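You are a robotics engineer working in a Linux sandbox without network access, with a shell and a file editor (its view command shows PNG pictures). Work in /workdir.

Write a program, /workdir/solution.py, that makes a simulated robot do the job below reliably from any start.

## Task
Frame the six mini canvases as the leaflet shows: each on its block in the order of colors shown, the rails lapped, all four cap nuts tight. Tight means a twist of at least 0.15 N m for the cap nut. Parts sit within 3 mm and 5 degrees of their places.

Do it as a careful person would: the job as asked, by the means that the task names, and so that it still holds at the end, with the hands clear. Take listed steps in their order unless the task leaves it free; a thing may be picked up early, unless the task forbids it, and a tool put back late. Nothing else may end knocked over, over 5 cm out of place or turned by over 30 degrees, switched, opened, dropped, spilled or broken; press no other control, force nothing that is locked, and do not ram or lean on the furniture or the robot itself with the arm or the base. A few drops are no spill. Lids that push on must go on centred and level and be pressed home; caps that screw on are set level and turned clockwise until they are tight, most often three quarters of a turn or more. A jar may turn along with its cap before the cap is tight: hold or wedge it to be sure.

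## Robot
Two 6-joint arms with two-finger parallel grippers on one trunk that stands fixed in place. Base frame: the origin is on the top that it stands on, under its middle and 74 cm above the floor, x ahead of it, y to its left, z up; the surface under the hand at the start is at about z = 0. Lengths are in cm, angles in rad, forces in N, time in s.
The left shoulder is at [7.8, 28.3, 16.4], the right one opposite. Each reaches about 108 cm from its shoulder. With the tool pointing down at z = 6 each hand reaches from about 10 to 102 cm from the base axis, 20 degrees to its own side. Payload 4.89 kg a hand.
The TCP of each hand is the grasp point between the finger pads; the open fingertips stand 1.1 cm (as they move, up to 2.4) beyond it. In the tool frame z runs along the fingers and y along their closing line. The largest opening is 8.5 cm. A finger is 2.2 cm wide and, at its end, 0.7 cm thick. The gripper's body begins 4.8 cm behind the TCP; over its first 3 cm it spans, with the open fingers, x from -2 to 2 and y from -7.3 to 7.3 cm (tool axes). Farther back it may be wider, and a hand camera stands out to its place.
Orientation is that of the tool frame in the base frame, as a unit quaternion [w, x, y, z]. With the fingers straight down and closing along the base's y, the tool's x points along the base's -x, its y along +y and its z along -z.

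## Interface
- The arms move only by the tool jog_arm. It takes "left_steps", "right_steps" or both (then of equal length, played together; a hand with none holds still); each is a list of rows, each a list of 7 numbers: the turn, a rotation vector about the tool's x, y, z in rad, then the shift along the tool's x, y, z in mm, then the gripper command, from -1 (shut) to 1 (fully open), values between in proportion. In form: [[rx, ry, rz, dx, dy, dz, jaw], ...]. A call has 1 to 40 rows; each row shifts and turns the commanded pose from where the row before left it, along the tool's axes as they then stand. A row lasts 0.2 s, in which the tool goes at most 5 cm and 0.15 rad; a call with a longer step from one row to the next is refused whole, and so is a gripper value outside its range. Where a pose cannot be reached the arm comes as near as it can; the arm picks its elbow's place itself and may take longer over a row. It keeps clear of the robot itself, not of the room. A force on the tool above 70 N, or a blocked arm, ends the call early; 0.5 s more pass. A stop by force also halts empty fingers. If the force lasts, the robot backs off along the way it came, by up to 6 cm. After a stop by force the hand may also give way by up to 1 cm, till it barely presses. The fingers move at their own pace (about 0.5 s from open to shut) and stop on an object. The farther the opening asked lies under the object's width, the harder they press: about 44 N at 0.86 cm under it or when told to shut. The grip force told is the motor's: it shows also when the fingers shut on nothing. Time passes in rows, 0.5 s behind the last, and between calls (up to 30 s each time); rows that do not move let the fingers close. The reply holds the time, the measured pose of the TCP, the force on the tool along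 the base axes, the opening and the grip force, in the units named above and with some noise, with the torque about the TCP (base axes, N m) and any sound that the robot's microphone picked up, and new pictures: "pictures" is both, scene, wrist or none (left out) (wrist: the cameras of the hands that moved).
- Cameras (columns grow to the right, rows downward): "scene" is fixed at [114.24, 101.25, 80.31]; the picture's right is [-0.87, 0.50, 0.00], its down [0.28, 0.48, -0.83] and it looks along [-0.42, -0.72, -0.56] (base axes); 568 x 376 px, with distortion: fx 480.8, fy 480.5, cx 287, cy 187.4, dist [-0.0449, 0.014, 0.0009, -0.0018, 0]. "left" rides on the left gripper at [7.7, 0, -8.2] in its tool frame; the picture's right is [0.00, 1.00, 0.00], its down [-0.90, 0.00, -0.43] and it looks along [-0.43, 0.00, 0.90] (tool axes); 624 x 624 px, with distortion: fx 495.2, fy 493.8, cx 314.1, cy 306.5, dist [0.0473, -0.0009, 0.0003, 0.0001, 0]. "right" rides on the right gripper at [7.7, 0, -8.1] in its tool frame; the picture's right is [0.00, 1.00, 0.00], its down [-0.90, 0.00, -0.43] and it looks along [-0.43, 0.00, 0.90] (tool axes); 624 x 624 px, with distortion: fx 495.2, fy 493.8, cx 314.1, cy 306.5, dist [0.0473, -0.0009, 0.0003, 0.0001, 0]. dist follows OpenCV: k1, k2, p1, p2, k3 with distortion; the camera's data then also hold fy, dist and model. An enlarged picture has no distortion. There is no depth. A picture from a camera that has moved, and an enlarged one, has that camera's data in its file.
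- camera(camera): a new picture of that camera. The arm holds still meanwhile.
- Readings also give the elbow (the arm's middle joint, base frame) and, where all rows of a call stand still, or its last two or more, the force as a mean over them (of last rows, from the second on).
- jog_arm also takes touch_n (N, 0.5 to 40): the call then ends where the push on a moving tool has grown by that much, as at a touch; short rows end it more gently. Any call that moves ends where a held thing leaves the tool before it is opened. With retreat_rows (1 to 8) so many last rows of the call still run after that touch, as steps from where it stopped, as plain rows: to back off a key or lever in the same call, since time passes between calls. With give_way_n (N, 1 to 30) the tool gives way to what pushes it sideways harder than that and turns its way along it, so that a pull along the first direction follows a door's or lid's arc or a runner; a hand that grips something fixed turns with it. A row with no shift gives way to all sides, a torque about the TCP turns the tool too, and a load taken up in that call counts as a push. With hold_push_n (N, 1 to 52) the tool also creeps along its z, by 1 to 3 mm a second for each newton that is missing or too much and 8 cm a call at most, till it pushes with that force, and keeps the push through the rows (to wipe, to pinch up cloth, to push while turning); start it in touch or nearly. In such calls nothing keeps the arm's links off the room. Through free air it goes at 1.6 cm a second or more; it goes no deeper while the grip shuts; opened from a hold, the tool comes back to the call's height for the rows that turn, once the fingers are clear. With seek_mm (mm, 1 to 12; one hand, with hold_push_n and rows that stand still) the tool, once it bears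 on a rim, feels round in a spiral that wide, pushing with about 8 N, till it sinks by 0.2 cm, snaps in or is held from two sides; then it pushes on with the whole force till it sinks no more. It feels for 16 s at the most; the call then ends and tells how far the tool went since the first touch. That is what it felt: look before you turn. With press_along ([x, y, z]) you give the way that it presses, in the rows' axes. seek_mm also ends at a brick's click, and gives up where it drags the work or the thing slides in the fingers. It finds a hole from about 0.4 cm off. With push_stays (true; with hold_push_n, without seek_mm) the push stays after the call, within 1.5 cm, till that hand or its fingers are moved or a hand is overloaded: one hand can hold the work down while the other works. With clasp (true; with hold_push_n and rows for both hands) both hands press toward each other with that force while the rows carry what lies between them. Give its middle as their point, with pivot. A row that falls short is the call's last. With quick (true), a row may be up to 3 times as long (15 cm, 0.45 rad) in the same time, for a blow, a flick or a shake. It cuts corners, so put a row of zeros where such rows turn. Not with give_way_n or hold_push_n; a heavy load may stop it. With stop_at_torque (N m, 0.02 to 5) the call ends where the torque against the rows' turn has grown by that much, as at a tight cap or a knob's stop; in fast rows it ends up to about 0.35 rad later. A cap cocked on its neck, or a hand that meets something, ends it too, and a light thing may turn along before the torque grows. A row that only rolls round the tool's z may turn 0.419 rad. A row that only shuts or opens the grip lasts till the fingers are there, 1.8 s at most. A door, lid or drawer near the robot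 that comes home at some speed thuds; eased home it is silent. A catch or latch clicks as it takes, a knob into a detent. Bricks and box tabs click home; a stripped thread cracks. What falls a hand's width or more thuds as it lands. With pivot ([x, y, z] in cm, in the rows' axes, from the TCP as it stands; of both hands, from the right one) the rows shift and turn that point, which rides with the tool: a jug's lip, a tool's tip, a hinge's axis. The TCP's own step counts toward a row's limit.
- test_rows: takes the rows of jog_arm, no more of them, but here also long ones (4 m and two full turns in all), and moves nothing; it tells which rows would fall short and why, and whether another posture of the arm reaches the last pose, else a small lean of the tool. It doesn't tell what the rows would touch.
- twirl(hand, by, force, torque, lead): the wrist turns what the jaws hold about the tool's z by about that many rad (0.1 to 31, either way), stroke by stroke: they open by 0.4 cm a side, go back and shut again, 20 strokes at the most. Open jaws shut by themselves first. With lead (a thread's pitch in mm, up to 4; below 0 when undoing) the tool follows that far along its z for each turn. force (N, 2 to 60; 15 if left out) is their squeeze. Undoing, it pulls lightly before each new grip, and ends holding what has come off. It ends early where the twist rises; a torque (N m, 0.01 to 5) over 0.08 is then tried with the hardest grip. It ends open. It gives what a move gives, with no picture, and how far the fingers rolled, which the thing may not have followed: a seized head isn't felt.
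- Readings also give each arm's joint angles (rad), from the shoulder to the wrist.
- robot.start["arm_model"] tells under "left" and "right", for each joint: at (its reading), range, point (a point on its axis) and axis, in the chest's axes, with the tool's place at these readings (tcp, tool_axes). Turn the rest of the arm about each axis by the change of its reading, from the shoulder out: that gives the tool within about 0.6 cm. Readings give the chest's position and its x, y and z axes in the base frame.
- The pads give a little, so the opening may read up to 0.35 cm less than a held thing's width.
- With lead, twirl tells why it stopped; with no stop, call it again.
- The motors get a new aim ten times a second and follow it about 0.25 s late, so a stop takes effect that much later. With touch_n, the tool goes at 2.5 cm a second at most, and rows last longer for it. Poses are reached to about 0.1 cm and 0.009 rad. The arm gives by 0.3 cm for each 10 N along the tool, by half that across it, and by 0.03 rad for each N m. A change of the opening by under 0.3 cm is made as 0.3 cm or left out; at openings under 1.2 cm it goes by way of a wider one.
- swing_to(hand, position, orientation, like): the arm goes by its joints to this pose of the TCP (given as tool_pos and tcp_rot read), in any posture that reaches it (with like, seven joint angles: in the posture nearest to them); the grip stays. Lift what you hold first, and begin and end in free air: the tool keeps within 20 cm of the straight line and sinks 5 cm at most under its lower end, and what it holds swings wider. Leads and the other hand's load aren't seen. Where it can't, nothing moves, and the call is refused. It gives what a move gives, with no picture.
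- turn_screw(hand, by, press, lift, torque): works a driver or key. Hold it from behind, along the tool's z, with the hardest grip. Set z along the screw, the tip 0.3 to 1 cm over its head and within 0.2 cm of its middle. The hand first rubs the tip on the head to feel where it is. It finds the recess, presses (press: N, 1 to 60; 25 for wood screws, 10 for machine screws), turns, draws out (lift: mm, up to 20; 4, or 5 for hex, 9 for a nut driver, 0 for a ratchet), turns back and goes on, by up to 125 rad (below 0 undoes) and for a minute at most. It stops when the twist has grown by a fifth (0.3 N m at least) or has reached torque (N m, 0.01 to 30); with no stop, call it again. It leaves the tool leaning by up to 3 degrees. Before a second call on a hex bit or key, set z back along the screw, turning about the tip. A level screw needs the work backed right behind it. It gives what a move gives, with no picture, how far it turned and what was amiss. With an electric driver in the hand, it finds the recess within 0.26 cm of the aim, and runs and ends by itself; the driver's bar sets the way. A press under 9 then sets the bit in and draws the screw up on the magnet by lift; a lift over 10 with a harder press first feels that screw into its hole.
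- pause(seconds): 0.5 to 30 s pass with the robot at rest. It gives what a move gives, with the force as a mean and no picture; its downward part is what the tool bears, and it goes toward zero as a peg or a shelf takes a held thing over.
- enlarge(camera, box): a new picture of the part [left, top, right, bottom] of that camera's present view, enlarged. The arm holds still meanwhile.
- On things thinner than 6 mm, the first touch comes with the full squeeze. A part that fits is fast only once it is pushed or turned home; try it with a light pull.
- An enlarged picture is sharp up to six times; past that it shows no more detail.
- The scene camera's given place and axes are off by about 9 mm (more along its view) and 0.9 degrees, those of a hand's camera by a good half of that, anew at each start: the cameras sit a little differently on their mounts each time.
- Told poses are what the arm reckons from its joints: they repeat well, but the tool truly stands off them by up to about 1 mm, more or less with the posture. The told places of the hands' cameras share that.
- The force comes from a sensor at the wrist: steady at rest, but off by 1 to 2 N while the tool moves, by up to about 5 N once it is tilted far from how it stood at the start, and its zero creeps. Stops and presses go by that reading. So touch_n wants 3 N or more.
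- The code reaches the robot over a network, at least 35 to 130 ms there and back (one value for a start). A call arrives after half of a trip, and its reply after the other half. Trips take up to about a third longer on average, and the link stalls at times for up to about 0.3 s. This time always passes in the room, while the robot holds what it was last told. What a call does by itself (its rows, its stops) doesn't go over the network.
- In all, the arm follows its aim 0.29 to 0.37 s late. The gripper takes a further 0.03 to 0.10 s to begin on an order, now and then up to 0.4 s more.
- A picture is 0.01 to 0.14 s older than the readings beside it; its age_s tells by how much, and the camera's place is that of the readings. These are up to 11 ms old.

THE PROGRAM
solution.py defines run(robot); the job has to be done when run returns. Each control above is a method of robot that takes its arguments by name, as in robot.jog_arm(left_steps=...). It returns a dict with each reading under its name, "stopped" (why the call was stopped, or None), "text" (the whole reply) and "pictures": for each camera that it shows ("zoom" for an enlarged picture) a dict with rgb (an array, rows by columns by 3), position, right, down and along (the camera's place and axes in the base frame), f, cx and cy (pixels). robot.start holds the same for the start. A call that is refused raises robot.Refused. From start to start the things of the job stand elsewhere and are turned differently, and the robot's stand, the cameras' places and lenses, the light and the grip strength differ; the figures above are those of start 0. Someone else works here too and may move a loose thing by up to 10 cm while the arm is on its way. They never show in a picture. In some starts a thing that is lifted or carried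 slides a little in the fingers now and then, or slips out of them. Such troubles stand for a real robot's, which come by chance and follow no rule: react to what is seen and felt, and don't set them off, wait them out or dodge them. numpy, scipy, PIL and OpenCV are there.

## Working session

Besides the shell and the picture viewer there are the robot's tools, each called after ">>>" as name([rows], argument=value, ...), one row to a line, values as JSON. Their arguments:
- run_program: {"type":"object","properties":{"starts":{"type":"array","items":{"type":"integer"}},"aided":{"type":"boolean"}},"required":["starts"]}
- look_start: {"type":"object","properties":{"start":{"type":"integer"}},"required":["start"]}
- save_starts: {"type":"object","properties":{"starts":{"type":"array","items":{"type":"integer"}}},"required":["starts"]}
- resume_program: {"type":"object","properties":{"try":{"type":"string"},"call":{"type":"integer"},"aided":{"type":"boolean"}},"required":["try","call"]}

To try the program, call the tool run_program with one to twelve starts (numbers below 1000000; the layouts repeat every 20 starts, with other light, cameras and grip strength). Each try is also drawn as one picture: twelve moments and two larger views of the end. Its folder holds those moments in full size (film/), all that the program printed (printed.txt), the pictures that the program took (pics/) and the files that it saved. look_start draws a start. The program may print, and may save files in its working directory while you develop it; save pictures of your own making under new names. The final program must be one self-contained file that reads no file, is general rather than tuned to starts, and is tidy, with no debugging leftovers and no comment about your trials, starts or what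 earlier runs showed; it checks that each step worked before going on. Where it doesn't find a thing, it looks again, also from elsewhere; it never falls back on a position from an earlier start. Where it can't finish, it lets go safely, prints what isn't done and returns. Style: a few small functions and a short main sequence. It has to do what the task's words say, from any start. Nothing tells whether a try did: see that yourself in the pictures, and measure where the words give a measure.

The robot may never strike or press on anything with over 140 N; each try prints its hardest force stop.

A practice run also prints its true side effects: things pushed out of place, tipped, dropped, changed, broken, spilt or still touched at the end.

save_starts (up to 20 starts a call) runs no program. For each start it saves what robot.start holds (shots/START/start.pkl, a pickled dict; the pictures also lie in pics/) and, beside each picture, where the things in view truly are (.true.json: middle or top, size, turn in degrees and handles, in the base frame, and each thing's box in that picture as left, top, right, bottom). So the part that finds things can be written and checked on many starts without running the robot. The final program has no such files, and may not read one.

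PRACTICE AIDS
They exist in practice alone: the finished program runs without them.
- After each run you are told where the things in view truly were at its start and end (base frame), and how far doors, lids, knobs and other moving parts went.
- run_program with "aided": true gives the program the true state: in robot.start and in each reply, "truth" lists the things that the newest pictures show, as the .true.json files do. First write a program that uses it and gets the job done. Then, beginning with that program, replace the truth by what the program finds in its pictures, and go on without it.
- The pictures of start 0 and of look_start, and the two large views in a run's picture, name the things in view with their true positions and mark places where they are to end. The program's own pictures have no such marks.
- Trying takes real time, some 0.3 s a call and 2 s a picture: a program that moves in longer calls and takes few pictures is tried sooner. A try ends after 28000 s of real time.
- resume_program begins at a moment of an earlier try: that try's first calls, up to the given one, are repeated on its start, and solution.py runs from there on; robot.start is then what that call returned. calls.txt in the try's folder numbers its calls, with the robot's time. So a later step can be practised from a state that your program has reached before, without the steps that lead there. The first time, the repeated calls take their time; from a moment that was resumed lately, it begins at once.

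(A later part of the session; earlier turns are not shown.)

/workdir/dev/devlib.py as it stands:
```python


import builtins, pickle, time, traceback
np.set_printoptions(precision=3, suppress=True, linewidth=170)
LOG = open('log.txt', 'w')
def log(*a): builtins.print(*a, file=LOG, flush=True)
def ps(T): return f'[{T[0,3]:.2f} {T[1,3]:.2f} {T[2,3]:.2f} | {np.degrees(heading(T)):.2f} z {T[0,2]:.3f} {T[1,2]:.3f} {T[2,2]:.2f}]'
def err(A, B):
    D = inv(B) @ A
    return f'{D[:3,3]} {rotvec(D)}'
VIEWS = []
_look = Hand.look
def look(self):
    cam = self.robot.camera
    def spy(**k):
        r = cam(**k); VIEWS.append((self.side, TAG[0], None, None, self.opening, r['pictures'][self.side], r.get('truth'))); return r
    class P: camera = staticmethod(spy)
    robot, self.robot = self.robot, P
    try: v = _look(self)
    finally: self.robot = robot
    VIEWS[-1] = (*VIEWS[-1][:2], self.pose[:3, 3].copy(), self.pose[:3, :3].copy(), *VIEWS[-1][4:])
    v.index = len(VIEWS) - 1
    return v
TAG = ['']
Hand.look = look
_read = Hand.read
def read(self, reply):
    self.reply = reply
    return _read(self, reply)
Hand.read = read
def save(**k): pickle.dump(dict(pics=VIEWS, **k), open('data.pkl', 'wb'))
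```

```bash
cd /workdir && cat src/d_arm.py src/e_plan.py
```

```text
# ---------------------------------------------------------------- the arms

class Arm:
    """Where the links of a six-joint arm stand for given poses of its tool."""
    ROLL_LIMIT, LEAST_REACH = 2.95, 20.0

    def __init__(self, model, chest):
        base, shoulder, _, elbow, wrist_1, wrist_2, _ = np.add(model["point"], chest)
        across, pointing = np.array(model["axis"][1]), np.array(model["tool_axes"][2])
        self.base = base
        self.offsets = (np.array([shoulder, elbow, wrist_1, wrist_2]) - base) @ across
        self.upper, self.fore = np.linalg.norm(np.cross([elbow - shoulder, wrist_1 - elbow], across), axis=1)
        hand = np.add(model["tcp"], chest) - wrist_2
        self.hand, self.link = hand @ pointing, np.linalg.norm(np.cross(hand, pointing))

    def wrist(self, position, pointing):
        """The wrist's centre, the direction of the elbow's axis, and that of the wrist's middle axis."""
        centre = position - self.hand * pointing
        x, y, _ = (centre - self.base).T
        pan = np.arctan2(y, x) - np.arcsin(np.clip(self.offsets[3] / np.hypot(x, y), -1, 1))
        across = np.stack([-np.sin(pan), np.cos(pan), 0 * pan], -1)
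        return centre, across, unit(np.cross(pointing, across))

    def roll(self, tools):
        across = self.wrist(tools[..., :3, 3], tools[..., :3, 2])[1]
        return np.arctan2((across * tools[..., :3, 0]).sum(-1), (across * tools[..., :3, 1]).sum(-1))

    def line(self, start, end, step=4.0):
        """Poses from start to end, a row apart, that keep the last joint within its range."""
        rolls = self.roll(np.array([start, end]))
        sweep = max(swing(start, end), abs(rolls[1] - rolls[0]))
        for count in range(int(max(gap(start, end) / step, sweep / 0.13)) + 1, 200):
            share = np.linspace(0, 1, count + 1)
            poses = start + share[:, None, None] * (end - start)
            pointing = unit(poses[:, :3, 2])
            back = -self.wrist(poses[:, :3, 3], pointing)[2]
            roll = np.interp(share, [0, 1], rolls)[:, None]
            x = np.cos(roll) * back + np.sin(roll) * np.cross(pointing, back)
            poses[:, :3, :3] = np.stack([x, np.cross(pointing, x), pointing], -1)
            if np.linalg.norm(rotvec(inv(poses[:-1]) @ poses[1:]), axis=1).max() < 0.14:
                break
        return poses[1:]

    def clearance(self, tools, boxes):
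        """For each tool pose, how far the links stay from the boxes; far below zero where it is out of reach."""
        centre, across, middle = self.wrist(tools[:, :3, 3], tools[:, :3, 2])
        wrist_2 = centre - self.link * middle
        span = wrist_2 - self.offsets[3] * across - self.base
        reach = np.linalg.norm(span, axis=1, keepdims=True)
        along = (self.upper ** 2 - self.fore ** 2 + reach ** 2) / (2 * reach)
        elbow = (along * span + np.sqrt(np.maximum(self.upper ** 2 - along ** 2, 0)) * np.cross(span, across)) / reach
        shoulder_side, elbow_side, wrist_side, _ = self.base + self.offsets[:, None, None] * across
        palm, camera, knuckle, other_knuckle = (tools[:, :3] @ [[0, 8, 0, 0], [0, 0, 4.5, -4.5], [-11, -9, -6, -6], [1] * 4]).transpose(2, 0, 1)
        housing = shoulder_side + 2 * unit(shoulder_side - self.base)
        links = [(housing, housing, 7.1, 1), (shoulder_side, shoulder_side + elbow, 5.1, 22),
                 (elbow_side + elbow, wrist_side + span, 4.0, 12), (wrist_side + span, wrist_2, 4.2, 4), (wrist_2, centre, 4.2, 4),
                 (centre, palm, 4.2, 4), (camera, camera, 3.0, 1), (knuckle, other_knuckle, 2.2, 3)]
        room = np.full(len(tools), np.inf)
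        for start, end, radius, count in links:
            points = np.linspace(start, end, count)
            distance = distance_to_boxes(points.reshape(-1, 3), boxes).reshape(count, -1)
            room = np.minimum(room, distance.min(0) - radius)
        reachable = (reach[:, 0] > self.LEAST_REACH) & (reach[:, 0] < self.upper + self.fore - 2)
        return np.where(reachable & (np.abs(self.roll(tools)) < self.ROLL_LIMIT), room, -99.0)


class Setback(Exception):
    """A step did not go as planned; it may be tried again."""


class Hand:
    """One arm with its gripper and its camera."""

    def __init__(self, robot, side):
        self.robot, self.side, self.camera = robot, side, Camera()
        self.arm = Arm(robot.start["arm_model"][side], robot.start["chest position"])
        self.sign = np.sign(self.arm.base[1])
        self.asked, self.grip = FULL_OPENING, None
        self.read(robot.start)

    def read(self, reply):
        """Take in a reply's readings; gives why the call was stopped, if it was."""
        self.pose = shift(*reply[f"{self.side}_tool_pos"])
        self.pose[:3, :3] = Rotation.from_quat(np.roll(reply[f"{self.side}_tcp_rot"], -1)).as_matrix()
        self.opening = reply[f"{self.side}_gripper_width"]
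        return reply["stopped"]

    def play(self, poses, **options):
        steps = inv([self.pose, *poses[:-1]]) @ poses
        rows = np.c_[rotvec(steps), 10 * steps[:, :3, 3], np.full(len(steps), 2 * self.asked / FULL_OPENING - 1)].tolist()
        for first in range(0, len(rows), 40):
            stopped = self.read(self.robot.jog_arm(**{f"{self.side}_steps": rows[first:first + 40]}, **options))
            if stopped:
                return stopped
        return None

    def glide(self, *targets, step=4.0, **options):
        """Go through these poses on straight lines, as far as the arm gets; gives why it was stopped, if it was."""
        return self.play(np.concatenate([self.arm.line(a, b, step) for a, b in zip([self.pose, *targets], targets)]), **options)

    def move(self, *targets, step=4.0):
        """Go through these poses in free air, and insist on arriving."""
        stopped = self.glide(*targets, step=step)
        if stopped or gap(self.pose, targets[-1]) > 1.0:
            raise Setback(f"the arm {stopped or 'fell short'}")

    def settle(self, target, points=((0, 0, 0),)):
        """Bring these points of the tool closely to where they are at the target.

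        The joints ignore tiny corrections, so each approach starts from a little way off.
        """
        for _ in range(4):
            beside = shift(0.3, 0.3, 0.6) @ target @ turn(0.015, 0.015, 0.03)
            stopped = self.play([*self.arm.line(self.pose, beside), target, target, target])
            if stopped or gap(self.pose, target) > 1.0:
                raise Setback(f"the arm {stopped or 'fell short'}")
            if np.abs(carry(self.pose, points) - carry(target, points))[:, :2].max() < 0.04:
                return

    def feel(self, target, force=4.0):
        """Go slowly toward a pose; tells whether something was touched on the way."""
        stopped = self.glide(target, step=0.4, touch_n=force)
        if not stopped and gap(self.pose, target) > 1.0:
            raise Setback("the arm fell short")
        return bool(stopped)

    def open_to(self, opening):
        self.asked = np.clip(opening, 0, FULL_OPENING)
        self.play([self.pose])

    def holds_something(self):
        return self.opening > self.asked + 0.35

    def twirl(self, **options):
        stopped = self.read(self.robot.twirl(hand=self.side, **options))
        self.asked = self.opening
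        return stopped

    def look(self):
        return View(self.robot.camera(camera=self.side)["pictures"][self.side], self.camera, self.pose, self.opening)


# ---------------------------------------------------------------- choosing how to hold a part

@dataclass(frozen=True)
class Handling:
    """How one kind of part is held, set in and set down."""
    spins: int  # ways to turn the grip about the part's upright axis
    twins: int  # turns about that axis that leave the part as it was
    offsets: tuple  # where the grip may lie from the part's middle, toward the camera
    tips: tuple  # how far the fingertips may stay above the part's underside
    entry: float  # how high over its seat the part first meets the frame
    sight: tuple  # where the tool waits, from its final pose, to see both the part and its seat
    releases: tuple  # leans in degrees from which the part, let go, falls upright or a quarter turn short of it


# A rail is held near one end, so that the camera sees that end and its stud.
HANDLING = {CANVAS: Handling(4, 2, (0, -1.3, 1.3), (0.3,), 0.9, (-5, 0, -4.6), (0,)),
            LONG_RAIL: Handling(2, 2, (STUD_X - 6, STUD_X - 4.5), (1.0, 1.5), 2.9, (0, 3.5, -4.6), (0, 36, 123)),
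            SHORT_RAIL: Handling(2, 2, (STUD_Y - 6, STUD_Y - 4.5), (1.0, 1.5), 1.9, (0, 3.5, -4.6), (0, 36, 123)),
            NUT: Handling(24, 24, (0, -0.5, 0.5), (0.3,), 0.9, (-3, 0, -3.4), (0, 22.5, 34, 45, 112))}
HOVER = 6.0
LEAFLET_ROOM = 0.8
OUT_OF_REACH = 50


@dataclass
class Grip:
    """A way to take a part: by which hand, with the tool at `hold` in the part's frame."""
    hand: Hand
    part: Thing
    hold: np.ndarray
    width: float
    opening: float
    cost: float

    @property
    def tool(self):
        return self.part.pose @ self.hold


def room(boxes, things):
    """How far the boxes stay from the things, up to 1 cm."""
    corners = corners_of(boxes)
    points = np.concatenate([thing.points() for thing in things])
    points = points[((points > corners.min(0) - 1) & (points < corners.max(0) + 1)).all(1)]
    return min(distance_to_boxes(points, boxes).min(initial=1.0), distance_to_boxes(corners, boxes_of(things)).min())


def lowest(pose, boxes):
    return corners_of(placed(pose, boxes))[:, 2].min()


def holds(part):
    """Tool poses in the part's frame that put the pads flat on it, with its width there and a cost."""
    shape, handling = part.shape, HANDLING[part.shape]
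    faces = [turn(x=k * PI / 2) for k in range(4 if shape in RAILS else 1)]
    floor = part.points()[:, 2].min()
    for face, spin, tilt in product(faces, range(handling.spins), range(-8, 8) if shape is NUT else (-1, 0, 1)):
        square = face @ turn(z=2 * PI * spin / handling.spins) @ DOWN
        tilted = turn(y=tilt * PI / 8)
        tool = part.pose @ square @ tilted
        if tool[2, 2] > -0.66 or (shape is NUT and tilt and abs(tool[2, 1]) > 0.1):
            continue
        width, depth = (shape.size[0], shape.size[2]) if shape is NUT else np.abs(square[:3, 1:3]).T @ shape.size
        for offset, tips in product(handling.offsets[:1 if shape is NUT and tilt else None], handling.tips):
            bite = depth / 2 - tips - 1.1 * abs(tilted[0, 2]) * (shape is not NUT)
            hold = square @ shift(offset) @ tilted @ shift(z=bite - tip_reach(width))
            sunk = max(floor + 0.22 - lowest(part.pose @ hold, finger_boxes(width)), 0)
            cost = 4 * (1 + tool[2, 2]) + 0.8 * (width > 6) + 2 * sunk + (offset != handling.offsets[0]) + (tips != handling.tips[0])
            yield hold @ shift(z=sunk / tool[2, 2]), width, cost + 0.8 * (shape is not NUT and tilt != 0)


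def reach_cost(hand, tools, leaflet):
    """What speaks against these tool poses: a long reach, a wound-up wrist, the leaflet or the other hand in the way."""
    clear = np.minimum(*(hand.arm.clearance(tools @ shift(z=-back), leaflet.boxes()) for back in (0, HOVER + 2)))
    far = np.linalg.norm(tools[:, :3, 3] - hand.arm.base, axis=1)
    cost = 0.01 * far + 0.2 * np.abs(hand.arm.roll(tools)) + np.where(clear < LEAFLET_ROOM, 3 - 0.6 * clear, 0)
    return cost + OUT_OF_REACH * (hand.sign * tools[:, 1, 3] < -25)


def grips(part, hands, others, leaflet):
    """All the ways to take the part that leave room for the fingers."""
    found = []
    for hold, width, cost in holds(part):
        tool = part.pose @ hold
        if lowest(tool, gripper_boxes(width)[-2:]) < TRAY_TOP + 0.5:
            continue
        for play in (1.1, 0.5):
            spare = room(placed(tool, gripper_boxes(width + play)), others)
            if spare > 0.3:
                break
        for hand in hands:
            total = cost + (play < 1) + 8 * max(0.3 - spare, 0) + reach_cost(hand, tool[None], leaflet)[0]
            if spare > -0.1 and total < OUT_OF_REACH:
                found.append(Grip(hand, part, hold, width, width + play, total))
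    return found


def best_move(options, goals_for, others, leaflet):
    """The best pair of a grip and a pose to bring its part to, or None; goals_for(grip) lists (pose, cost)."""
    moves = []
    for grip in sorted(options, key=lambda grip: grip.cost):
        goals = goals_for(grip)
        if goals:
            tools = np.array([goal for goal, _ in goals]) @ grip.hold
            costs = grip.cost + reach_cost(grip.hand, tools, leaflet) + [cost for _, cost in goals]
            costs += 0.15 * np.abs(grip.hand.arm.roll(tools) - grip.hand.arm.roll(grip.tool))
            moves += [(cost, grip, goal) for cost, (goal, _) in zip(costs, goals) if cost < OUT_OF_REACH]
        if len(moves) > 3000:
            break
    for _, grip, goal in sorted(moves, key=lambda move: move[0])[:1000]:
        if room(placed(goal @ grip.hold, gripper_boxes(grip.width + 0.5)), others(grip.part)) > -0.1:
            return grip, goal
    return None


def seat_goals(grip, seat):
    """The part's poses in its seat, if this grip can bring it there."""
    shape = grip.part.shape
    if grip.hold[2, 2] > (-0.99 if shape is NUT else -0.9):
        return []
    twins = HANDLING[shape].twins
    return [(seat @ turn(z=2 * PI * k / twins), 0.0) for k in range(twins)]


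def resting_goals(grip, spots):
    """Poses on these spots in which to let the part go, so that it ends more nearly upright than it was."""
    shape, goals = grip.part.shape, []
    axis = np.array([1.0, 0, 0]) if shape in RAILS else grip.hold[:3, 1]
    headings = [turn(z=yaw) for yaw in np.linspace(0, 2 * PI, 12 if shape is NUT else 2, endpoint=False)]
    for angle in {side * np.radians(release) for release in HANDLING[shape].releases for side in (-1, 1)}:
        attitude = turn(*angle * axis)
        attitude[2, 3] = -carry(attitude, shape.points)[:, 2].min()
        tool = attitude @ grip.hold
        steep = tool[2, 2] < (-0.5 if shape in RAILS else -0.66)
        if abs(angle) <= max(lean(grip.part.pose) - 0.3, 0) and steep and lowest(tool, gripper_boxes(grip.width + 0.3)) > 0:
            goals += [(spot @ way @ attitude, 4 * abs(angle) + 4 * (1 + tool[2, 2]) + cost) for spot, cost in spots for way in headings]
    return goals


def free_spots(part, homes, others):
    """The places where larger or like parts lay flat and that are now bare, with a cost that favours the inner ones."""
    homes = [home for home in homes if (home.shape in RAILS) == (part.shape in RAILS) and home.shape is not NUT]
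    middle = np.mean([home.pose[:3, 3] for home in homes], axis=0)
    spots = [flat(*home.pose[:2, 3], home.points()[:, 2].min(), heading(home.pose)) for home in homes
             if abs(np.sin(2 * lean(home.pose))) < 0.1 and room(home.boxes(0.3), others) > 0]
    return [(spot, 0.1 * np.linalg.norm(spot[:2, 3] - middle[:2]) - spot[2, 3]) for spot in spots]
```

```bash
cd /workdir && cat src/f_bench.py
```

```text
# ---------------------------------------------------------------- the work bench

class Unfinished(Exception):
    """The job cannot be carried on."""


def aimed(point, distance, yaw=0.0, pitch=0.0):
    """The tool pose whose camera looks at the point from this far."""
    facing = turn(z=yaw) @ DOWN @ turn(y=pitch)
    return shift(*point) @ facing @ shift(*-carry(CAMERA_IN_TOOL, [0, 0, distance]))


def resting(hand, aside):
    return flat(42, hand.sign * aside, 32) @ DOWN


class Bench:
    """The two hands, and all that is known of the things on the table.

    Parts to do and seated parts are given in the backboard's frame.
    """

    def __init__(self, robot):
        self.right, self.left = self.hands = Hand(robot, "right"), Hand(robot, "left")
        self.board = self.leaflet = self.leaflet_home = None
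        self.to_do, self.seated, self.loose, self.homes = [], [], [], []
        self.surveys, self.tried = 0, []

    def other(self, hand):
        return self.left if hand is self.right else self.right

    def fixed(self):
        return [self.board, *riding(self.board.pose, self.seated)]

    def others(self, part):
        return [*self.fixed(), *(other for other in self.loose if other is not part)]

    def clearance(self, hand, poses):
        """How far the arm and its load stay from the leaflet at these tool poses."""
        if not self.leaflet:
            return np.inf
        load = corners_of(hand.grip.part.shape.boxes_at(inv(hand.grip.hold))) if hand.grip else np.zeros((1, 3))
        load_room = distance_to_boxes(np.concatenate([carry(pose, load) for pose in poses]), self.leaflet.boxes())
        return min(hand.arm.clearance(np.array(poses), self.leaflet.boxes()).min(), load_room.min())

    def go(self, hand, target):
        """Take a hand to a pose above the work, by a higher way if the arm would brush the leaflet."""
        ways = [[shift(z=rise) @ hand.pose, shift(z=rise) @ target] for rise in (0, 8, 16)]
        way = max(ways, key=lambda way: min(self.clearance(hand, hand.arm.line(*way)), LEAFLET_ROOM))
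        hand.move(*([] if way is ways[0] else way), target)

    def drawn_in(self, hand, pose):
        """A pose at the hand's own side, drawn in till the shoulder no longer swings against the leaflet."""
        poses = [shift(y=-hand.sign * way) @ pose for way in range(0, 17, 4)]
        return max(poses, key=lambda pose: min(self.clearance(hand, [pose]), LEAFLET_ROOM))

    def park(self, hand, aside=44):
        rest = self.drawn_in(hand, resting(hand, aside))
        if self.leaflet and gap(hand.pose, rest) > 1:
            hand.move(shift(z=max(14 - hand.pose[2, 3], 0)) @ hand.pose)
            self.go(hand, rest)

    def travel(self, hand, target):
        self.park(self.other(hand))
        self.go(hand, target)

    def look(self, hand, pose):
        self.travel(hand, pose)
        return hand.look()

    def look_round(self, hand, poses):
        """Views from those of the poses that the arm can take up."""
        return [self.look(hand, pose) for pose in poses if self.clearance(hand, [pose]) > LEAFLET_ROOM]

    def look_closely(self, hand, tool):
        """Two near views of what lies under this tool pose; the hand ends hovering over it."""
        side = np.sign(tool[:3, 1] @ (hand.arm.base - tool[:3, 3]))
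        return [self.look(hand, tool @ shift(0, 5 * side, -HOVER - 4)), self.look(hand, tool @ shift(z=-HOVER))]

    def follow_board(self, views, covering):
        """Take up any slight shift of the backboard: by the whole frame first, then by its own edges."""
        frame = fit(Thing("frame", frame_shape(self.seated), self.board.pose), views, (0.5, 0.5, 0, 0, 0, 0.02), [covering], tries=3)
        if frame.score < 0.45:
            raise Setback("the backboard is not where it was")
        others = [covering, *riding(frame.pose, self.seated)]
        self.board = fit(self.board.at(frame.pose), views, (0.08, 0.08, 0, 0, 0, 0.003), others, tries=0)


# ---------------------------------------------------------------- the leaflet

def view_leaflet(bench):
    """Find the leaflet, from more places if need be; gives the views."""
    views = []
    for point, distance, yaw in (((23, 3, 13), 52, 2.5), ((23, -8, 13), 50, 2.7), ((23, 12, 13), 48, 2.3)):
        views.append(bench.look(bench.right, aimed(point, distance, yaw, -0.45)))
        bench.leaflet = find_leaflet(views)
        if bench.leaflet.score > 0.7:
            return views
    raise Unfinished("the leaflet cannot be seen")


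def leaflet_hold(bench, goal):
    """The left hand's hold on the leaflet's top edge: near its middle, but with the wrist beside the trunk."""
    def awkwardness(hold):
        tools = np.array([bench.leaflet.pose, goal]) @ hold
        return 10 * max(-2 - tools[:, 1, 3].min(), 0) + abs(hold[0, 3]) + 2 * np.abs(bench.left.arm.roll(tools)).max()

    edge = shift(0, LEAFLET_HEIGHT / 2 - 0.6, -0.15) @ turn(x=PI / 2)
    return min((shift(along) @ edge @ turn(z=flip) for along in range(-14, 15) for flip in (0, PI)), key=awkwardness)


def carry_leaflet(bench, goal):
    """Take the leaflet by its top edge and stand it at this pose."""
    hand, hold = bench.left, leaflet_hold(bench, goal)
    tool = bench.leaflet.pose @ hold
    bench.park(bench.right, 28)
    hand.open_to(FULL_OPENING)
    bench.go(hand, shift(10, 0, 8) @ tool)
    hand.move(shift(z=5) @ tool, shift(z=2.5) @ tool)
    if not hand.feel(tool):
        hand.open_to(0)
        hand.glide(shift(z=0.6) @ tool, step=0.5)
        hand.glide(shift(z=0.6) @ goal @ hold, step=1.5)
        hand.glide(shift(z=-0.6) @ hand.pose, step=0.4, touch_n=4)
        hand.open_to(FULL_OPENING)
    hand.glide(shift(z=5) @ hand.pose, step=2)
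    hand.glide(shift(10, 0, 3) @ hand.pose)
    bench.leaflet = bench.leaflet.at(goal)


def move_leaflet(bench, goal):
    """See to it that the leaflet stands at this pose."""
    def seen_within(leeway):
        view_leaflet(bench)
        return np.linalg.norm(bench.leaflet.points() - carry(goal, LEAFLET.points), axis=1).max() < leeway

    if seen_within(1.0):
        return
    for _ in range(3):
        carry_leaflet(bench, goal)
        if seen_within(2.5):
            return
    raise Setback("the leaflet does not come along")


def leaflet_places(bench):
    """Where the leaflet may stand, between the shoulders and the work."""
    def front(pose):
        return carry(pose, LEAFLET.points)[:, 0].max()

    def is_free(place):
        off_arms = min(hand.arm.clearance(resting(hand, 40)[None], LEAFLET.boxes_at(place))[0] for hand in bench.hands)
        return off_arms > 1.8 and room(LEAFLET.boxes_at(place, 2)[:1], bench.others(None)) > 0

    places = [leaflet_at(x, y, yaw) for x in np.arange(19, 26.1, 1.75) for y in range(-6, 7, 2) for yaw in (-0.2, -0.1, 0, 0.1, 0.2)]
    return [place for place in places if front(place) < max(front(bench.leaflet_home), 33) and is_free(place)]


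def make_room(bench, hand, poses, later=()):
    """Stand the leaflet aside if it would hinder the arm at these poses, or the other arm in giving way to it.

    The new place best leaves the later poses free too.
    """
    def merit(place):
        spare = hand.arm.clearance(np.array([*poses, *later]), LEAFLET.boxes_at(place))
        return (min(*spare[:len(poses)], 2.0) + 0.3 * np.clip(spare[len(poses):], -2, 1.5).sum()
                - 0.05 * gap(place, bench.leaflet.pose) - swing(place, bench.leaflet.pose))

    other = bench.other(hand)
    rest = resting(other, np.clip(25 + max(other.sign * pose[1, 3] for pose in poses), 28, 40))
    if min(bench.clearance(hand, poses), bench.clearance(other, [rest])) < LEAFLET_ROOM:
        move_leaflet(bench, max(leaflet_places(bench), key=merit, default=bench.leaflet.pose))
    if bench.clearance(hand, poses) < 0:
        raise Setback("the leaflet is in the arm's way")


# ---------------------------------------------------------------- looking over the table

def view_table(bench):
    """Views of the whole table, from other places each time."""
    ahead, aside, height = ((0, 0, 28), (4, 5, 23), (-3, 9, 32))[bench.surveys % 3]
    bench.surveys += 1
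    views = []
    for hand in bench.hands:
        hand.open_to(FULL_OPENING)
        places = [(46, 3), (58, 5), (46, 20), (58, 22), (58, 38), (46, 38)]
        poses = [flat(x + ahead, hand.sign * (y + aside), height) @ DOWN for x, y in places]
        views += bench.look_round(hand, [bench.drawn_in(hand, pose) for pose in poses])
    return views


def view_backboard(bench):
    """Find the backboard; gives the views."""
    for _ in range(3):
        views = view_table(bench)
        board = find_backboard(views, bench.seated, heading(bench.board.pose) if bench.board else PI / 2)
        if board and board.score > 0.3:
            bench.board = board
            return views
    raise Unfinished("the backboard cannot be seen")


def learn_camera(bench, hand):
    """Calibrate a hand's camera on the bare backboard."""
    for _ in range(3):
        middle = bench.board.pose[:3, 3] + [0, 0, 2]
        poses = [aimed(middle + [dx, dy, 0], distance, yaw) for dx, dy, distance, yaw in
                 ((-2, -7, 32, 0), (0, 0, 21, -1.4), (0, 0, 30, -1.4), (-2, 7, 32, 0), (0, 0, 30, 1.4), (0, 0, 21, 1.4))]
        make_room(bench, hand, poses)
        bench.board, misfit = calibrate(hand.camera, bench.look_round(hand, poses), bench.board)
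        if misfit < 0.8:
            return
        view_backboard(bench)
    raise Unfinished(f"the {hand.side} camera cannot be calibrated")


def survey(bench, views=None):
    """Find the parts that are still to go in, looking again while some are missing."""
    for _ in range(3):
        views = views or view_backboard(bench)
        bench.loose = find_parts(views, riding(bench.board.pose, bench.to_do), bench.fixed())
        if len(bench.loose) == len(bench.to_do):
            return
        views = None
```

```bash
cd /workdir && cat src/g_work.py src/z_main.py
```

```text
# ---------------------------------------------------------------- handling the parts

IN_HAND = (0.5, 0.1, 0.3, 0.01, 0.08, 0.015)
SLID_IN_HAND = (1.3, 0.1, 0.5, 0.01, 0.25, 0.015)
THREAD_PITCH_MM = 1.0
NUT_TORQUE = 0.24
NUT_GRIP_HEIGHTS = (4.3, 4.05, 3.9, 3.9, 3.9)  # of the fingertips, as the nut runs down


def reach(bench, grip):
    """Look closely at the part and bring the open fingers round it; False if it lies otherwise than was planned for."""
    hand, planned = grip.hand, grip.part
    hand.open_to(grip.opening)
    grip.part = locate(planned, bench.look_closely(hand, grip.tool), bench.others(planned), tries=8)
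    if grip.part.score < SURE:
        raise Setback(f"the {planned.name} is not where it was")
    bench.loose[bench.loose.index(planned)] = grip.part
    if gap(grip.part.pose, planned.pose) > 0.5 or swing(grip.part.pose, planned.pose) > 0.15:
        bench.tried.pop()
        return False
    hand.settle(grip.tool @ shift(z=-2.5))
    if hand.feel(grip.tool) and gap(hand.pose, grip.tool) > 0.25:
        back_off(hand, grip.opening)
        raise Setback(f"the fingers met something beside the {planned.name}")
    return True


def lift(bench, grip):
    hand = grip.hand
    hand.open_to(grip.width - 0.9)
    if abs(hand.opening - grip.width + 0.1) > 0.35:
        back_off(hand, grip.opening)
        raise Setback(f"the fingers missed the {grip.part.name}")
    bench.loose.remove(grip.part)
    hand.grip, grip.hold = grip, inv(grip.part.pose) @ hand.pose
    hand.move(shift(z=HOVER + 0.5) @ hand.pose, step=2)


def back_off(hand, opening):
    """Open the fingers, draw them out along their length and rise."""
    hand.open_to(opening)
    hand.grip = None
    hand.glide(hand.pose @ shift(z=-2.5), step=1.5)
    hand.move(shift(z=HOVER - 2) @ hand.pose, step=2)


def set_down(bench, grip, pose):
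    """Leave the held part on the table at this pose, by touch."""
    hand, tool = grip.hand, pose @ grip.hold
    hand.move(shift(z=max(tool[2, 3] + HOVER - hand.pose[2, 3], 0)) @ hand.pose, step=2)
    bench.travel(hand, shift(z=HOVER + 1) @ tool)
    hand.feel(shift(z=-0.4) @ tool)
    back_off(hand, grip.width + 0.5)


def line_up(bench, grip, seat):
    """See the held part and its seat in one picture; gives the part's pose when seated."""
    hand, part = grip.hand, grip.part
    tool = bench.board.pose @ seat @ grip.hold
    inward = np.sign(tool[:3, 1] @ (bench.board.pose - tool)[:3, 3])
    sight = np.array(HANDLING[part.shape].sight) * [1, inward, -1]
    views = [bench.look(hand, shift(*tool[:2, :2] @ sight[:2], sight[2]) @ tool)]
    held = part.at(hand.pose @ inv(grip.hold), 0.0)
    for spread in (IN_HAND, SLID_IN_HAND):
        if held.score < 0.85:
            held = best([held, fit(held, views, spread, axes=hand.pose[:3, :3])])
    if held.score < SURE or not hand.holds_something() or swing(inv(held.pose) @ hand.pose, grip.hold) > 0.4:
        raise Setback(f"the {part.name} has slipped in the fingers")
    grip.hold = inv(held.pose) @ hand.pose
    bench.follow_board(views, held)
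    goal = bench.board.pose @ seat
    if part.shape is NUT:
        stud = fit(Thing("stud", STUD, flat(*goal[:2, 3], 0)), views, (0.1, 0.1, 0, 0, 0, 0), [held, *bench.fixed()[1:]])
        goal[:2, 3] = (stud if stud.score > SURE else part.at(goal)).pose[:2, 3]
    return goal


def lower(bench, grip, seat):
    """Bring the held part down into its seat, or a nut onto its stud; gives the seat's pose."""
    hand, shape = grip.hand, grip.part.shape

    def sink_to(height, force=4.0):
        return hand.feel(shift(z=tool[2, 3] + height - hand.pose[2, 3]) @ hand.pose, force)

    for _ in range(3):
        goal = line_up(bench, grip, seat)
        tool = goal @ grip.hold
        above = shift(z=HANDLING[shape].entry + 0.5) @ tool
        hand.move(shift(z=1) @ above)
        hand.settle(above, carry(inv(grip.hold), ends_of(shape)))
        if shape not in RAILS:
            sink_to(-0.4)
        elif not sink_to(1.35):
            # The laps only mesh with the rails pushed outward on their studs.
            outward = np.sign(tool[:3, 1] @ (tool - bench.board.pose)[:3, 3])
            hand.move(hand.pose @ shift(y=0.17 * outward) @ turn(z=-0.008 * outward), step=0.1)
            sink_to(-0.4, 9.0)
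        if hand.holds_something() and hand.pose[2, 3] < tool[2, 3] + (0.8 if shape is NUT else 0.45):
            return goal
        hand.move(shift(z=1) @ above, step=1)
    raise Setback(f"the {grip.part.name} does not go in")


def tighten(grip, goal):
    """Turn a nut that sits on its stud till it is tight, centring the open fingers on it before each run of strokes."""
    hand = grip.hand
    hand.open_to(grip.width + 1.1)
    hand.grip = None
    for tips in NUT_GRIP_HEIGHTS:
        hand.settle(flat(*goal[:2, 3], tips + tip_reach(grip.width), heading(hand.pose) + PI) @ DOWN)
        stopped = hand.twirl(by=25, force=15, torque=NUT_TORQUE, lead=THREAD_PITCH_MM)
        if stopped:
            break
    if "torque asked for" not in (stopped or ""):
        back_off(hand, grip.width + 1.1)
        raise Setback(f"the cap nut has not come tight ({stopped})")


def ends_of(shape):
    return np.array([[-1, 0, 0], [1, 0, 0]]) * shape.size[0] / 2 * (shape is not NUT)


def sits(part, seat, leeway=0.3):
    """Whether the part is in this seat, or at most `leeway` above it."""
    off = carry(inv(seat) @ part.pose, ends_of(part.shape))
    aside = np.abs(np.abs(off) - np.abs(ends_of(part.shape)))[:, :2]
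    return lean(part.pose) < 0.087 and aside.max() < 0.3 and -0.5 < off[:, 2].min() and off[:, 2].max() < leeway


def check(bench, hand, step, tool):
    """See that the part stayed in its seat when let go; gives it as it sits."""
    views = bench.look_closely(hand, tool)
    bench.follow_board(views, step.at(bench.board.pose @ step.pose))
    seat = bench.board.pose @ step.pose
    part = locate(step.at(seat), views, bench.fixed()[1:])
    if part.score < LIKELY or not sits(part, seat):
        raise Setback(f"the {step.name} does not sit right")
    return part


# ---------------------------------------------------------------- the job

def steps_for(colours):
    """The leaflet's steps in their order, each as the part in its seat."""
    return [*(Thing(f"canvas on block {n}", CANVAS, flat(*BLOCKS[k], CANVAS_SEAT, PI / 2), colour=colours[k])
              for n, k in enumerate((2, 1, 0, 5, 4, 3), 1)),
            *(Thing(f"long rail {n}", LONG_RAIL, flat(0, y, 2.4)) for n, y in enumerate((STUD_Y, -STUD_Y), 1)),
            *(Thing(f"short rail {n}", SHORT_RAIL, flat(x, 0, 2.4, PI / 2)) for n, x in enumerate((STUD_X, -STUD_X), 1)),
            *(Thing(f"cap nut {n}", NUT, flat(x, y, 4.1)) for n, (x, y) in enumerate(STUDS, 1))]


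def parts_for(bench, step):
    """The loose parts that would do for this step; canvases are paired with the blocks by hue."""
    parts = [part for part in bench.loose if part.shape is step.shape]
    if step.shape is not CANVAS or not parts:
        return parts
    steps = [other for other in bench.to_do if other.shape is CANVAS]
    wanted, seen = (np.array([complex(*thing.colour[:2]) for thing in things]) for things in (steps, parts))
    apart = np.abs(np.angle(wanted[:, None] * seen.conj()))
    return [parts[j] for i, j in zip(*linear_sum_assignment(apart ** 2)) if steps[i] is step and apart[i, j] < 0.6]


def prepare_move(bench, parts, goals_for):
    """The best way to bring one of the parts to one of its goals, with the leaflet out of the arm's way; or None."""
    options = [grip for part in parts for grip in grips(part, bench.hands, bench.others(part), bench.leaflet)]
    for grip, (hand, tool) in product(options, bench.tried):
        grip.cost += 1.5 * (grip.hand is hand and gap(grip.tool, tool) < 1 and swing(grip.tool, tool) < 0.6)
    move = best_move(options, goals_for, bench.others, bench.leaflet)
    if move:
        grip, goal = move
        poses = [grip.tool, goal @ grip.hold]
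        if grip.part.shape is NUT and lean(poses[1]) > 3:
            poses += [poses[1] @ turn(z=roll - grip.hand.arm.roll(poses[1])) for roll in np.linspace(-2.9, 2.9, 13)]
        alike = [thing for thing in bench.loose + riding(bench.board.pose, bench.to_do) if thing.shape is grip.part.shape]
        bench.tried.append((grip.hand, grip.tool))
        make_room(bench, grip.hand, poses, [shift(z=2) @ shift(*thing.pose[:3, 3]) @ DOWN for thing in alike])
    return move


def rearrange(bench, parts):
    """Set one of the parts down on a free spot, or else its nearest neighbour, so that it can be taken better."""
    neighbours = sorted((other for other in bench.loose if other not in parts), key=lambda other: room(other.boxes(), parts))
    for part in [*parts, *neighbours[:2]]:
        spots = free_spots(part, bench.homes, bench.others(part if lean(part.pose) > 0.6 else None))
        move = prepare_move(bench, [part], lambda grip: resting_goals(grip, spots))
        if move:
            grip, goal = move
            if reach(bench, grip):
                lift(bench, grip)
                set_down(bench, grip, goal)
                floor = carry(goal, part.shape.points)[:, 2].min()
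                bench.loose.append(part.at(flat(*goal[:2, 3], floor + part.shape.size[2] / 2, heading(goal) * (part.shape is not NUT))))
            return
    raise Setback(f"the fingers find no hold on the {parts[0].name}")


def advance(bench, step):
    """Make one move toward a step; gives the seated part if the step is done."""
    seat, parts = bench.board.pose @ step.pose, parts_for(bench, step)
    if not parts:
        raise Setback(f"the {step.name} is not to be seen")
    there = [part for part in parts if sits(part, seat, 1.0 if step.shape is NUT else 0.3)]
    if there and step.shape is not NUT:
        bench.loose.remove(there[0])
        return there[0]
    move = prepare_move(bench, there or parts, lambda grip: seat_goals(grip, seat))
    if not move:
        rearrange(bench, parts)
        return None
    grip, goal = move
    if not reach(bench, grip):
        return None
    if there:
        bench.loose.remove(grip.part)
        goal = grip.part.pose
    else:
        lift(bench, grip)
        goal = lower(bench, grip, inv(bench.board.pose) @ goal)
    tool = goal @ grip.hold
    if step.shape is NUT:
        tighten(grip, goal)
    back_off(grip.hand, grip.width + (1.1 if step.shape is NUT else 0.5))
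    return check(bench, grip.hand, step, tool)


def empty_hands(bench):
    """Put back what a hand still holds, or else set it down gently where it is."""
    for hand in bench.hands:
        if hand.grip and hand.holds_something():
            try:
                set_down(bench, hand.grip, hand.grip.part.pose)
            except Setback:
                hand.glide(shift(z=-hand.pose[2, 3]) @ hand.pose, step=0.4, touch_n=4)
        if hand.grip or hand.pose[2, 3] < 7:
            back_off(hand, hand.opening + 0.5)


def install(bench, step):
    """Carry a step through; after a setback, look over the table and try again."""
    setbacks, upset, bench.tried = 0, False, []
    for _ in range(14):
        try:
            if upset:
                empty_hands(bench)
                survey(bench)
                upset = False
            part = advance(bench, step)
            if part:
                bench.to_do.remove(step)
                bench.seated += riding(inv(bench.board.pose), [part])
                return
        except Setback as setback:
            print(f"At the {step.name}: {setback}.")
            setbacks, upset = setbacks + 1, True
            if setbacks == 6:
                break
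    raise Unfinished(f"the {step.name} could not be put in")


def prepare(bench):
    """Read the leaflet, calibrate the cameras and find the parts."""
    first_views = view_leaflet(bench)
    bench.leaflet_home = bench.leaflet.pose
    table_views = view_backboard(bench)
    learn_camera(bench, bench.right)
    bench.leaflet_home = find_leaflet(first_views).pose
    leaflet_views = view_leaflet(bench)
    bench.to_do = steps_for(read_plan(leaflet_views, bench.leaflet))
    learn_camera(bench, bench.left)
    survey(bench, table_views)
    bench.homes = list(bench.loose)


def assemble(bench):
    prepare(bench)
    while bench.to_do:
        install(bench, bench.to_do[0])


def put_leaflet_back(bench):
    if bench.leaflet_home is not None:
        move_leaflet(bench, bench.leaflet_home)


def clear_hands(bench):
    for hand in bench.hands:
        bench.park(hand)


def run(robot):
    bench = Bench(robot)
    for stage in (assemble, empty_hands, put_leaflet_back, clear_hands):
        try:
            stage(bench)
        except (Unfinished, Setback, robot.Refused) as trouble:
            print(f"Could not {stage.__name__.replace('_', ' ')}: {trouble}.")
    if bench.to_do or not bench.seated:
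        print(f"Not done: {', '.join(step.name for step in bench.to_do) or 'the whole frame'}.")
```

```bash
cd /workdir && ls runs | tail -8 && cat dev/lg && cat dev/full.sh && cat dev/drop.py && for r in 028_start26; do cat runs/$r/printed.txt | head -30; done
```

```text
027_start71
027_start77
027_start79
027_start88
028_start23
028_start26
028_start60
028_start77
#!/bin/bash
# usage: lg RUN_start [from-pattern] [lines]
awk -v p="$2" '$0 ~ p {f=1} f' /workdir/runs/$1/log.txt | sed -e 's/the force on the tool changed by as much as was asked; the commanded pose now lies on the row.s line, as far along as the tool got/touch/' -e 's/ z -\?0\.00[0-9] -\?0\.00[0-9] / z/g' -e "s/{'left_mean force.*'fingers rolled'/rolled/" -e 's/} time:.*//' -e 's/(<[^>]*> (v/(v/' | cut -c1-${4:-200} | head -${3:-60}
#!/bin/bash
cd /workdir && cat src/[a-z]_*.py dev/devlib.py dev/full.py "$@" > solution.py && python3 -c "import ast;ast.parse(open('/workdir/solution.py').read())" && wc -l solution.py


# development only: lets each part fall once on its way, to exercise the recovery
DROPPED = set()
DROP_KINDS = (CANVAS, LONG_RAIL, SHORT_RAIL, NUT)
_line_up = line_up
def line_up(bench, grip, seat):
    hand, step = grip.hand, bench.to_do[0]
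    if step.name not in DROPPED and step.shape in DROP_KINDS:
        DROPPED.add(step.name)
        rng = np.random.default_rng(int(CLOCK[0] * 10))
        tool = bench.board.pose @ seat @ grip.hold
        bench.park(bench.other(hand))
        poses = hand.arm.line(hand.pose, shift(z=4.0) @ tool)
        k = int(rng.uniform(0.5, 1.0) * len(poses))
        poses = poses[:k + 2]
        steps = inv([hand.pose, *poses[:-1]]) @ poses
        jaw = np.where(np.arange(len(poses)) < k - 1, hand.asked, min(grip.width + 0.6, 8.5))
        rows = np.c_[rotvec(steps), 10 * steps[:, :3, 3], 2 * jaw / FULL_OPENING - 1].tolist()
        hand.asked = jaw[-1]
        hand.read(hand.robot.jog_arm(**{f"{hand.side}_steps": rows[-40:]}))
        log('DROP at', ps(inv(bench.board.pose) @ hand.pose @ inv(grip.hold)))
        raise Setback('dropped')
    return _line_up(bench, grip, seat)
def print(*a):
    if not a[0].endswith('dropped.'): builtins.print(*a)
    log('!!!', *a)
At the canvas on block 2: the arm stopped in row 4 (right hand): the arm was blocked (forearm on something outside); the commanded pose is now the measured one.
At the canvas on block 4: the arm stopped in row 5 (right hand): the arm was blocked (forearm on something outside); the commanded pose is now the measured one.
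At the canvas on block 6: the arm stopped in row 4 (right hand): the arm was blocked (forearm on something outside); the commanded pose is now the measured one.
At the long rail 2: the arm stopped in row 5 (right hand): the arm was blocked (forearm on something outside); the commanded pose is now the measured one.
At the short rail 2: the arm stopped in row 4 (right hand): the arm was blocked (forearm on something outside); the commanded pose is now the measured one.
At the cap nut 2: the arm stopped in row 4 (right hand): the arm was blocked (forearm on something outside); the commanded pose is now the measured one.
At the cap nut 4: the fingers find no hold on the cap nut.
At the cap nut 4: the arm stopped in row 5 (right hand): the arm was blocked (forearm on something outside); the commanded pose is now the measured one.
At the cap nut 4: the fingers find no hold on the cap nut.
At the cap nut 4: the fingers find no hold on the cap nut.
At the cap nut 4: the arm stopped in row 5 (right hand): the arm was blocked (forearm on something outside); the commanded pose is now the measured one.
At the cap nut 4: the fingers find no hold on the cap nut.
Could not assemble: the cap nut 4 could not be put in.
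Not done: cap nut 4.
```

```bash
cd /workdir && ls dev
```

```text
build.sh
cal.pkl
cal2.pkl
common.py
data.py
devlib.py
drop.py
e1.py
e2.py
e3.py
e4.py
e5.py
full.py
full.sh
leaf.py
lg
lib0.py
meas.py
mont.py
mount0R.npy
r_leaf2.py
scenes0.png
scenes1.png
scenes2.png
scenes3.png
seed.py
sub.py
survey.py
t1.py
t2.py
t3.py
t4.py
t_arm.py
t_arm2.py
t_board.py
t_c.py
t_cal.py
t_col.py
t_col2.py
t_col3.py
t_find.py
t_fit.py
t_k.py
t_k2.py
t_k3.py
t_leaf.py
t_plan.py
t_plan2.py
t_re.py
t_reach.py
t_sym.py
t_tr.py
t_v.py
t_v2.py
t_v3.py
tri.py
truth.txt
v.png
vis0.py
```

```bash
cd /workdir && grep -n -B8 -A2 "forearm" runs/028_start26/log.txt | cut -c1-260 | head -60; cat dev/full.py
```

```text
50-  256s > lift ()
51-    open 4.10 -> 4.99 F 24.5
52-  259s > lower ()
53-DROP at [0.03 4.19 6.53 | 90.11 z -0.002 -0.004 1.00]
54-!!! At the canvas on block 2: dropped.
55-  262s > empty_hands ()
56-    open 6.13 -> 6.11 F 0.0
57-  266s > survey ()
58:    STOP right stopped in row 4 (right hand): the arm was blocked (forearm on something outside); the commanded pose is now the measured one [0.2, -0.1, 0.6] [0.01, 0.03, 0.01]
59:!!! At the canvas on block 2: the arm stopped in row 4 (right hand): the arm was blocked (forearm on something outside); the commanded pose is now the measured one.
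60-  282s > empty_hands ()
61-  282s > survey ()
--
128-  503s > lift ()
129-    open 4.10 -> 4.99 F 24.4
130-  506s > lower ()
131-DROP at [8.30 2.08 6.76 | -77.63 z 0.002 -0.006 1.00]
132-!!! At the canvas on block 4: dropped.
133-  508s > empty_hands ()
134-    open 6.13 -> 6.11 F 0.0
135-  512s > survey ()
136:    STOP right stopped in row 5 (right hand): the arm was blocked (forearm on something outside); the commanded pose is now the measured one [0.2, 0.2, 1.1] [0.0, 0.03, 0.01]
137:!!! At the canvas on block 4: the arm stopped in row 5 (right hand): the arm was blocked (forearm on something outside); the commanded pose is now the measured one.
138-  529s > empty_hands ()
139-  529s > survey ()
--
206-  746s > lift ()
207-    open 4.10 -> 4.99 F 24.7
208-  749s > lower ()
209-DROP at [-4.42 -1.35 6.79 | 88.42 z 0.002 0.004 1.00]
210-!!! At the canvas on block 6: dropped.
211-  752s > empty_hands ()
212-    open 6.13 -> 6.11 F 0.0
213-  756s > survey ()
214:    STOP right stopped in row 4 (right hand): the arm was blocked (forearm on something outside); the commanded pose is now the measured one [0.4, -0.4, 0.6] [0.06, 0.05, 0.0]
215:!!! At the canvas on block 6: the arm stopped in row 4 (right hand): the arm was blocked (forearm on something outside); the commanded pose is now the measured one.
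216-  772s > empty_hands ()
217-  772s > survey ()
--
285-  1005s > lift ()
286-    open 1.30 -> 2.21 F 24.7
287-  1008s > lower ()
288-DROP at [0.06 -10.17 6.50 | -179.94 z -0.005 0.001 1.00]
289-!!! At the long rail 2: dropped.
290-  1009s > empty_hands ()
291-    open 3.35 -> 3.33 F 0.0
292-  1013s > survey ()
293:    STOP right stopped in row 5 (right hand): the arm was blocked (forearm on something outside); the commanded pose is now the measured one [0.7, 0.7, 1.2] [-0.09, 0.08, 0.01]
294:!!! At the long rail 2: the arm stopped in row 5 (right hand): the arm was blocked (forearm on something outside); the commanded pose is now the measured one.
295-  1025s > empty_hands ()
296-  1025s > survey ()
--
365-  1263s > lift ()
366-    open 1.30 -> 2.21 F 25.5
367-  1266s > lower ()
368-DROP at [-12.58 -0.05 6.43 | -89.91 z -0.004 0.002 1.00]
369-!!! At the short rail 2: dropped.
370-  1270s > empty_hands ()
371-    open 3.32 -> 3.33 F 0.0
372-  1274s > survey ()


DEPTH = [0]
CLOCK = [0.0]
def brief(x):
    if isinstance(x, Thing): return f'<{x.name} {ps(x.pose)} {x.score:.2f}>'
    if isinstance(x, Grip): return f'<grip {x.hand.side} c{x.cost:.1f} o{x.opening:.1f} {brief(x.part)} hold {ps(x.hold)}>'
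    if isinstance(x, Hand): return x.side
    if isinstance(x, View): return f'v{x.index}'
    if isinstance(x, np.ndarray): return ps(x) if x.shape == (4, 4) else ''
    if isinstance(x, (list, tuple)): return '(' + ' '.join(filter(None, map(brief, x[:16]))) + ')'
    if isinstance(x, (float, np.floating)): return f'{x:.2f}'
    if isinstance(x, (bool, np.bool_, int, str)) or x is None: return str(x)
    return ''
FITS = []
QUIET = [0]
def spy(owner, name, args=slice(None), quiet=False, enter=False):
    f = owner[name] if isinstance(owner, dict) else getattr(owner, name)
    def g(*a, **k):
        show = not QUIET[0]
        if enter and show: log('  ' * DEPTH[0] + f'{CLOCK[0]:.0f}s > {name}', brief(a[args]))
        DEPTH[0] += 1; QUIET[0] += quiet
        try: r = f(*a, **k)
        finally: DEPTH[0] -= 1; QUIET[0] -= quiet
        if show and not (enter and r is None): log('  ' * DEPTH[0] + name, '' if enter else brief(a[args]), '=', brief(r))
        if show and name in ('fit', 'locate'): FITS.append((name, r.name, r.pose, r.score, [v.index for v in a[1]]))
        return r
    if isinstance(owner, dict): owner[name] = g
    else: setattr(owner, name, g)
    g.__name__ = name
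G = globals()
spy(G, 'fit', slice(0, 2)); spy(G, 'locate', slice(0, 2), quiet=True)
for n in ('find_backboard', 'find_leaflet', 'find_parts', 'calibrate'): spy(G, n, slice(0, 0), quiet=True)
spy(G, 'best_move', slice(0, 0))
for n in ('install', 'move_leaflet', 'survey', 'rearrange', 'set_down', 'lift', 'lower', 'tighten', 'check', 'put_leaflet_back', 'carry_leaflet', 'empty_hands'):
    spy(G, n, slice(1, 2) if n in ('install', 'move_leaflet') else slice(0, 0), enter=True)
_read2 = Hand.read
def read(self, reply):
    CLOCK[0] = reply['time']
    if reply['stopped']: log('  ' * DEPTH[0] + 'STOP', self.side, reply['stopped'], reply[self.side + '_wrist_force'], reply[self.side + '_ft_torque'])
    if reply.get('sound') or 'sound' in reply.get('text', ''): log('  ' * DEPTH[0] + 'SOUND', [l for l in reply['text'].split('\n') if 'sound' in l])
    return _read2(self, reply)
Hand.read = read
_feel, _settle, _open, _twirl = Hand.feel, Hand.settle, Hand.open_to, Hand.twirl
def feel(self, target, force=4.0):
    r = _feel(self, target, force); log('  ' * DEPTH[0] + 'feel', r, ps(self.pose), 'off', (self.pose - target)[:3, 3], 'F', self.reply[self.side + '_wrist_force'], 'w', self.opening); return r
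def settle(self, target, *a):
    t = CLOCK[0]; _settle(self, target, *a); log('  ' * DEPTH[0] + f'settle {CLOCK[0] - t:.0f}s', (self.pose - target)[:3, 3], rotvec(inv(target) @ self.pose))
def open_to(self, w):
    _open(self, w)
    if w < 8: log('  ' * DEPTH[0] + f'open {w:.2f} -> {self.opening:.2f} F', self.reply[self.side + '_gripper_force'])
def twirl(self, **k):
    z = self.pose[2, 3]; r = _twirl(self, **k)
    log('  ' * DEPTH[0] + 'twirl', f'dz {self.pose[2, 3] - z:.2f}', ps(self.pose), 'w', self.opening, {k: v for k, v in self.reply.items() if k not in self.robot.start and k != 'truth'}, self.reply['text'][:160].replace('\n', ' ; ')); return r
Hand.feel, Hand.settle, Hand.open_to, Hand.twirl = feel, settle, open_to, twirl
def print(*a):
    builtins.print(*a); log('!!!', *a)
BENCH = []
_init = Bench.__init__
def init(self, robot): _init(self, robot); BENCH.append(self)
Bench.__init__ = init
_run = run
def run(robot):
    t0 = time.process_time()
    try: _run(robot)
    except Exception:
        log(traceback.format_exc()); builtins.print(traceback.format_exc()[-600:])
    b = BENCH[-1]
    log(f'END {CLOCK[0]:.0f}s cpu {time.process_time() - t0:.0f}s views {len(VIEWS)} to do {len(b.to_do)} board', brief(b.board))
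    save(fits=FITS, cams={h.side: (h.camera.offset, h.camera.cast) for h in b.hands}, board=b.board and b.board.pose)
```

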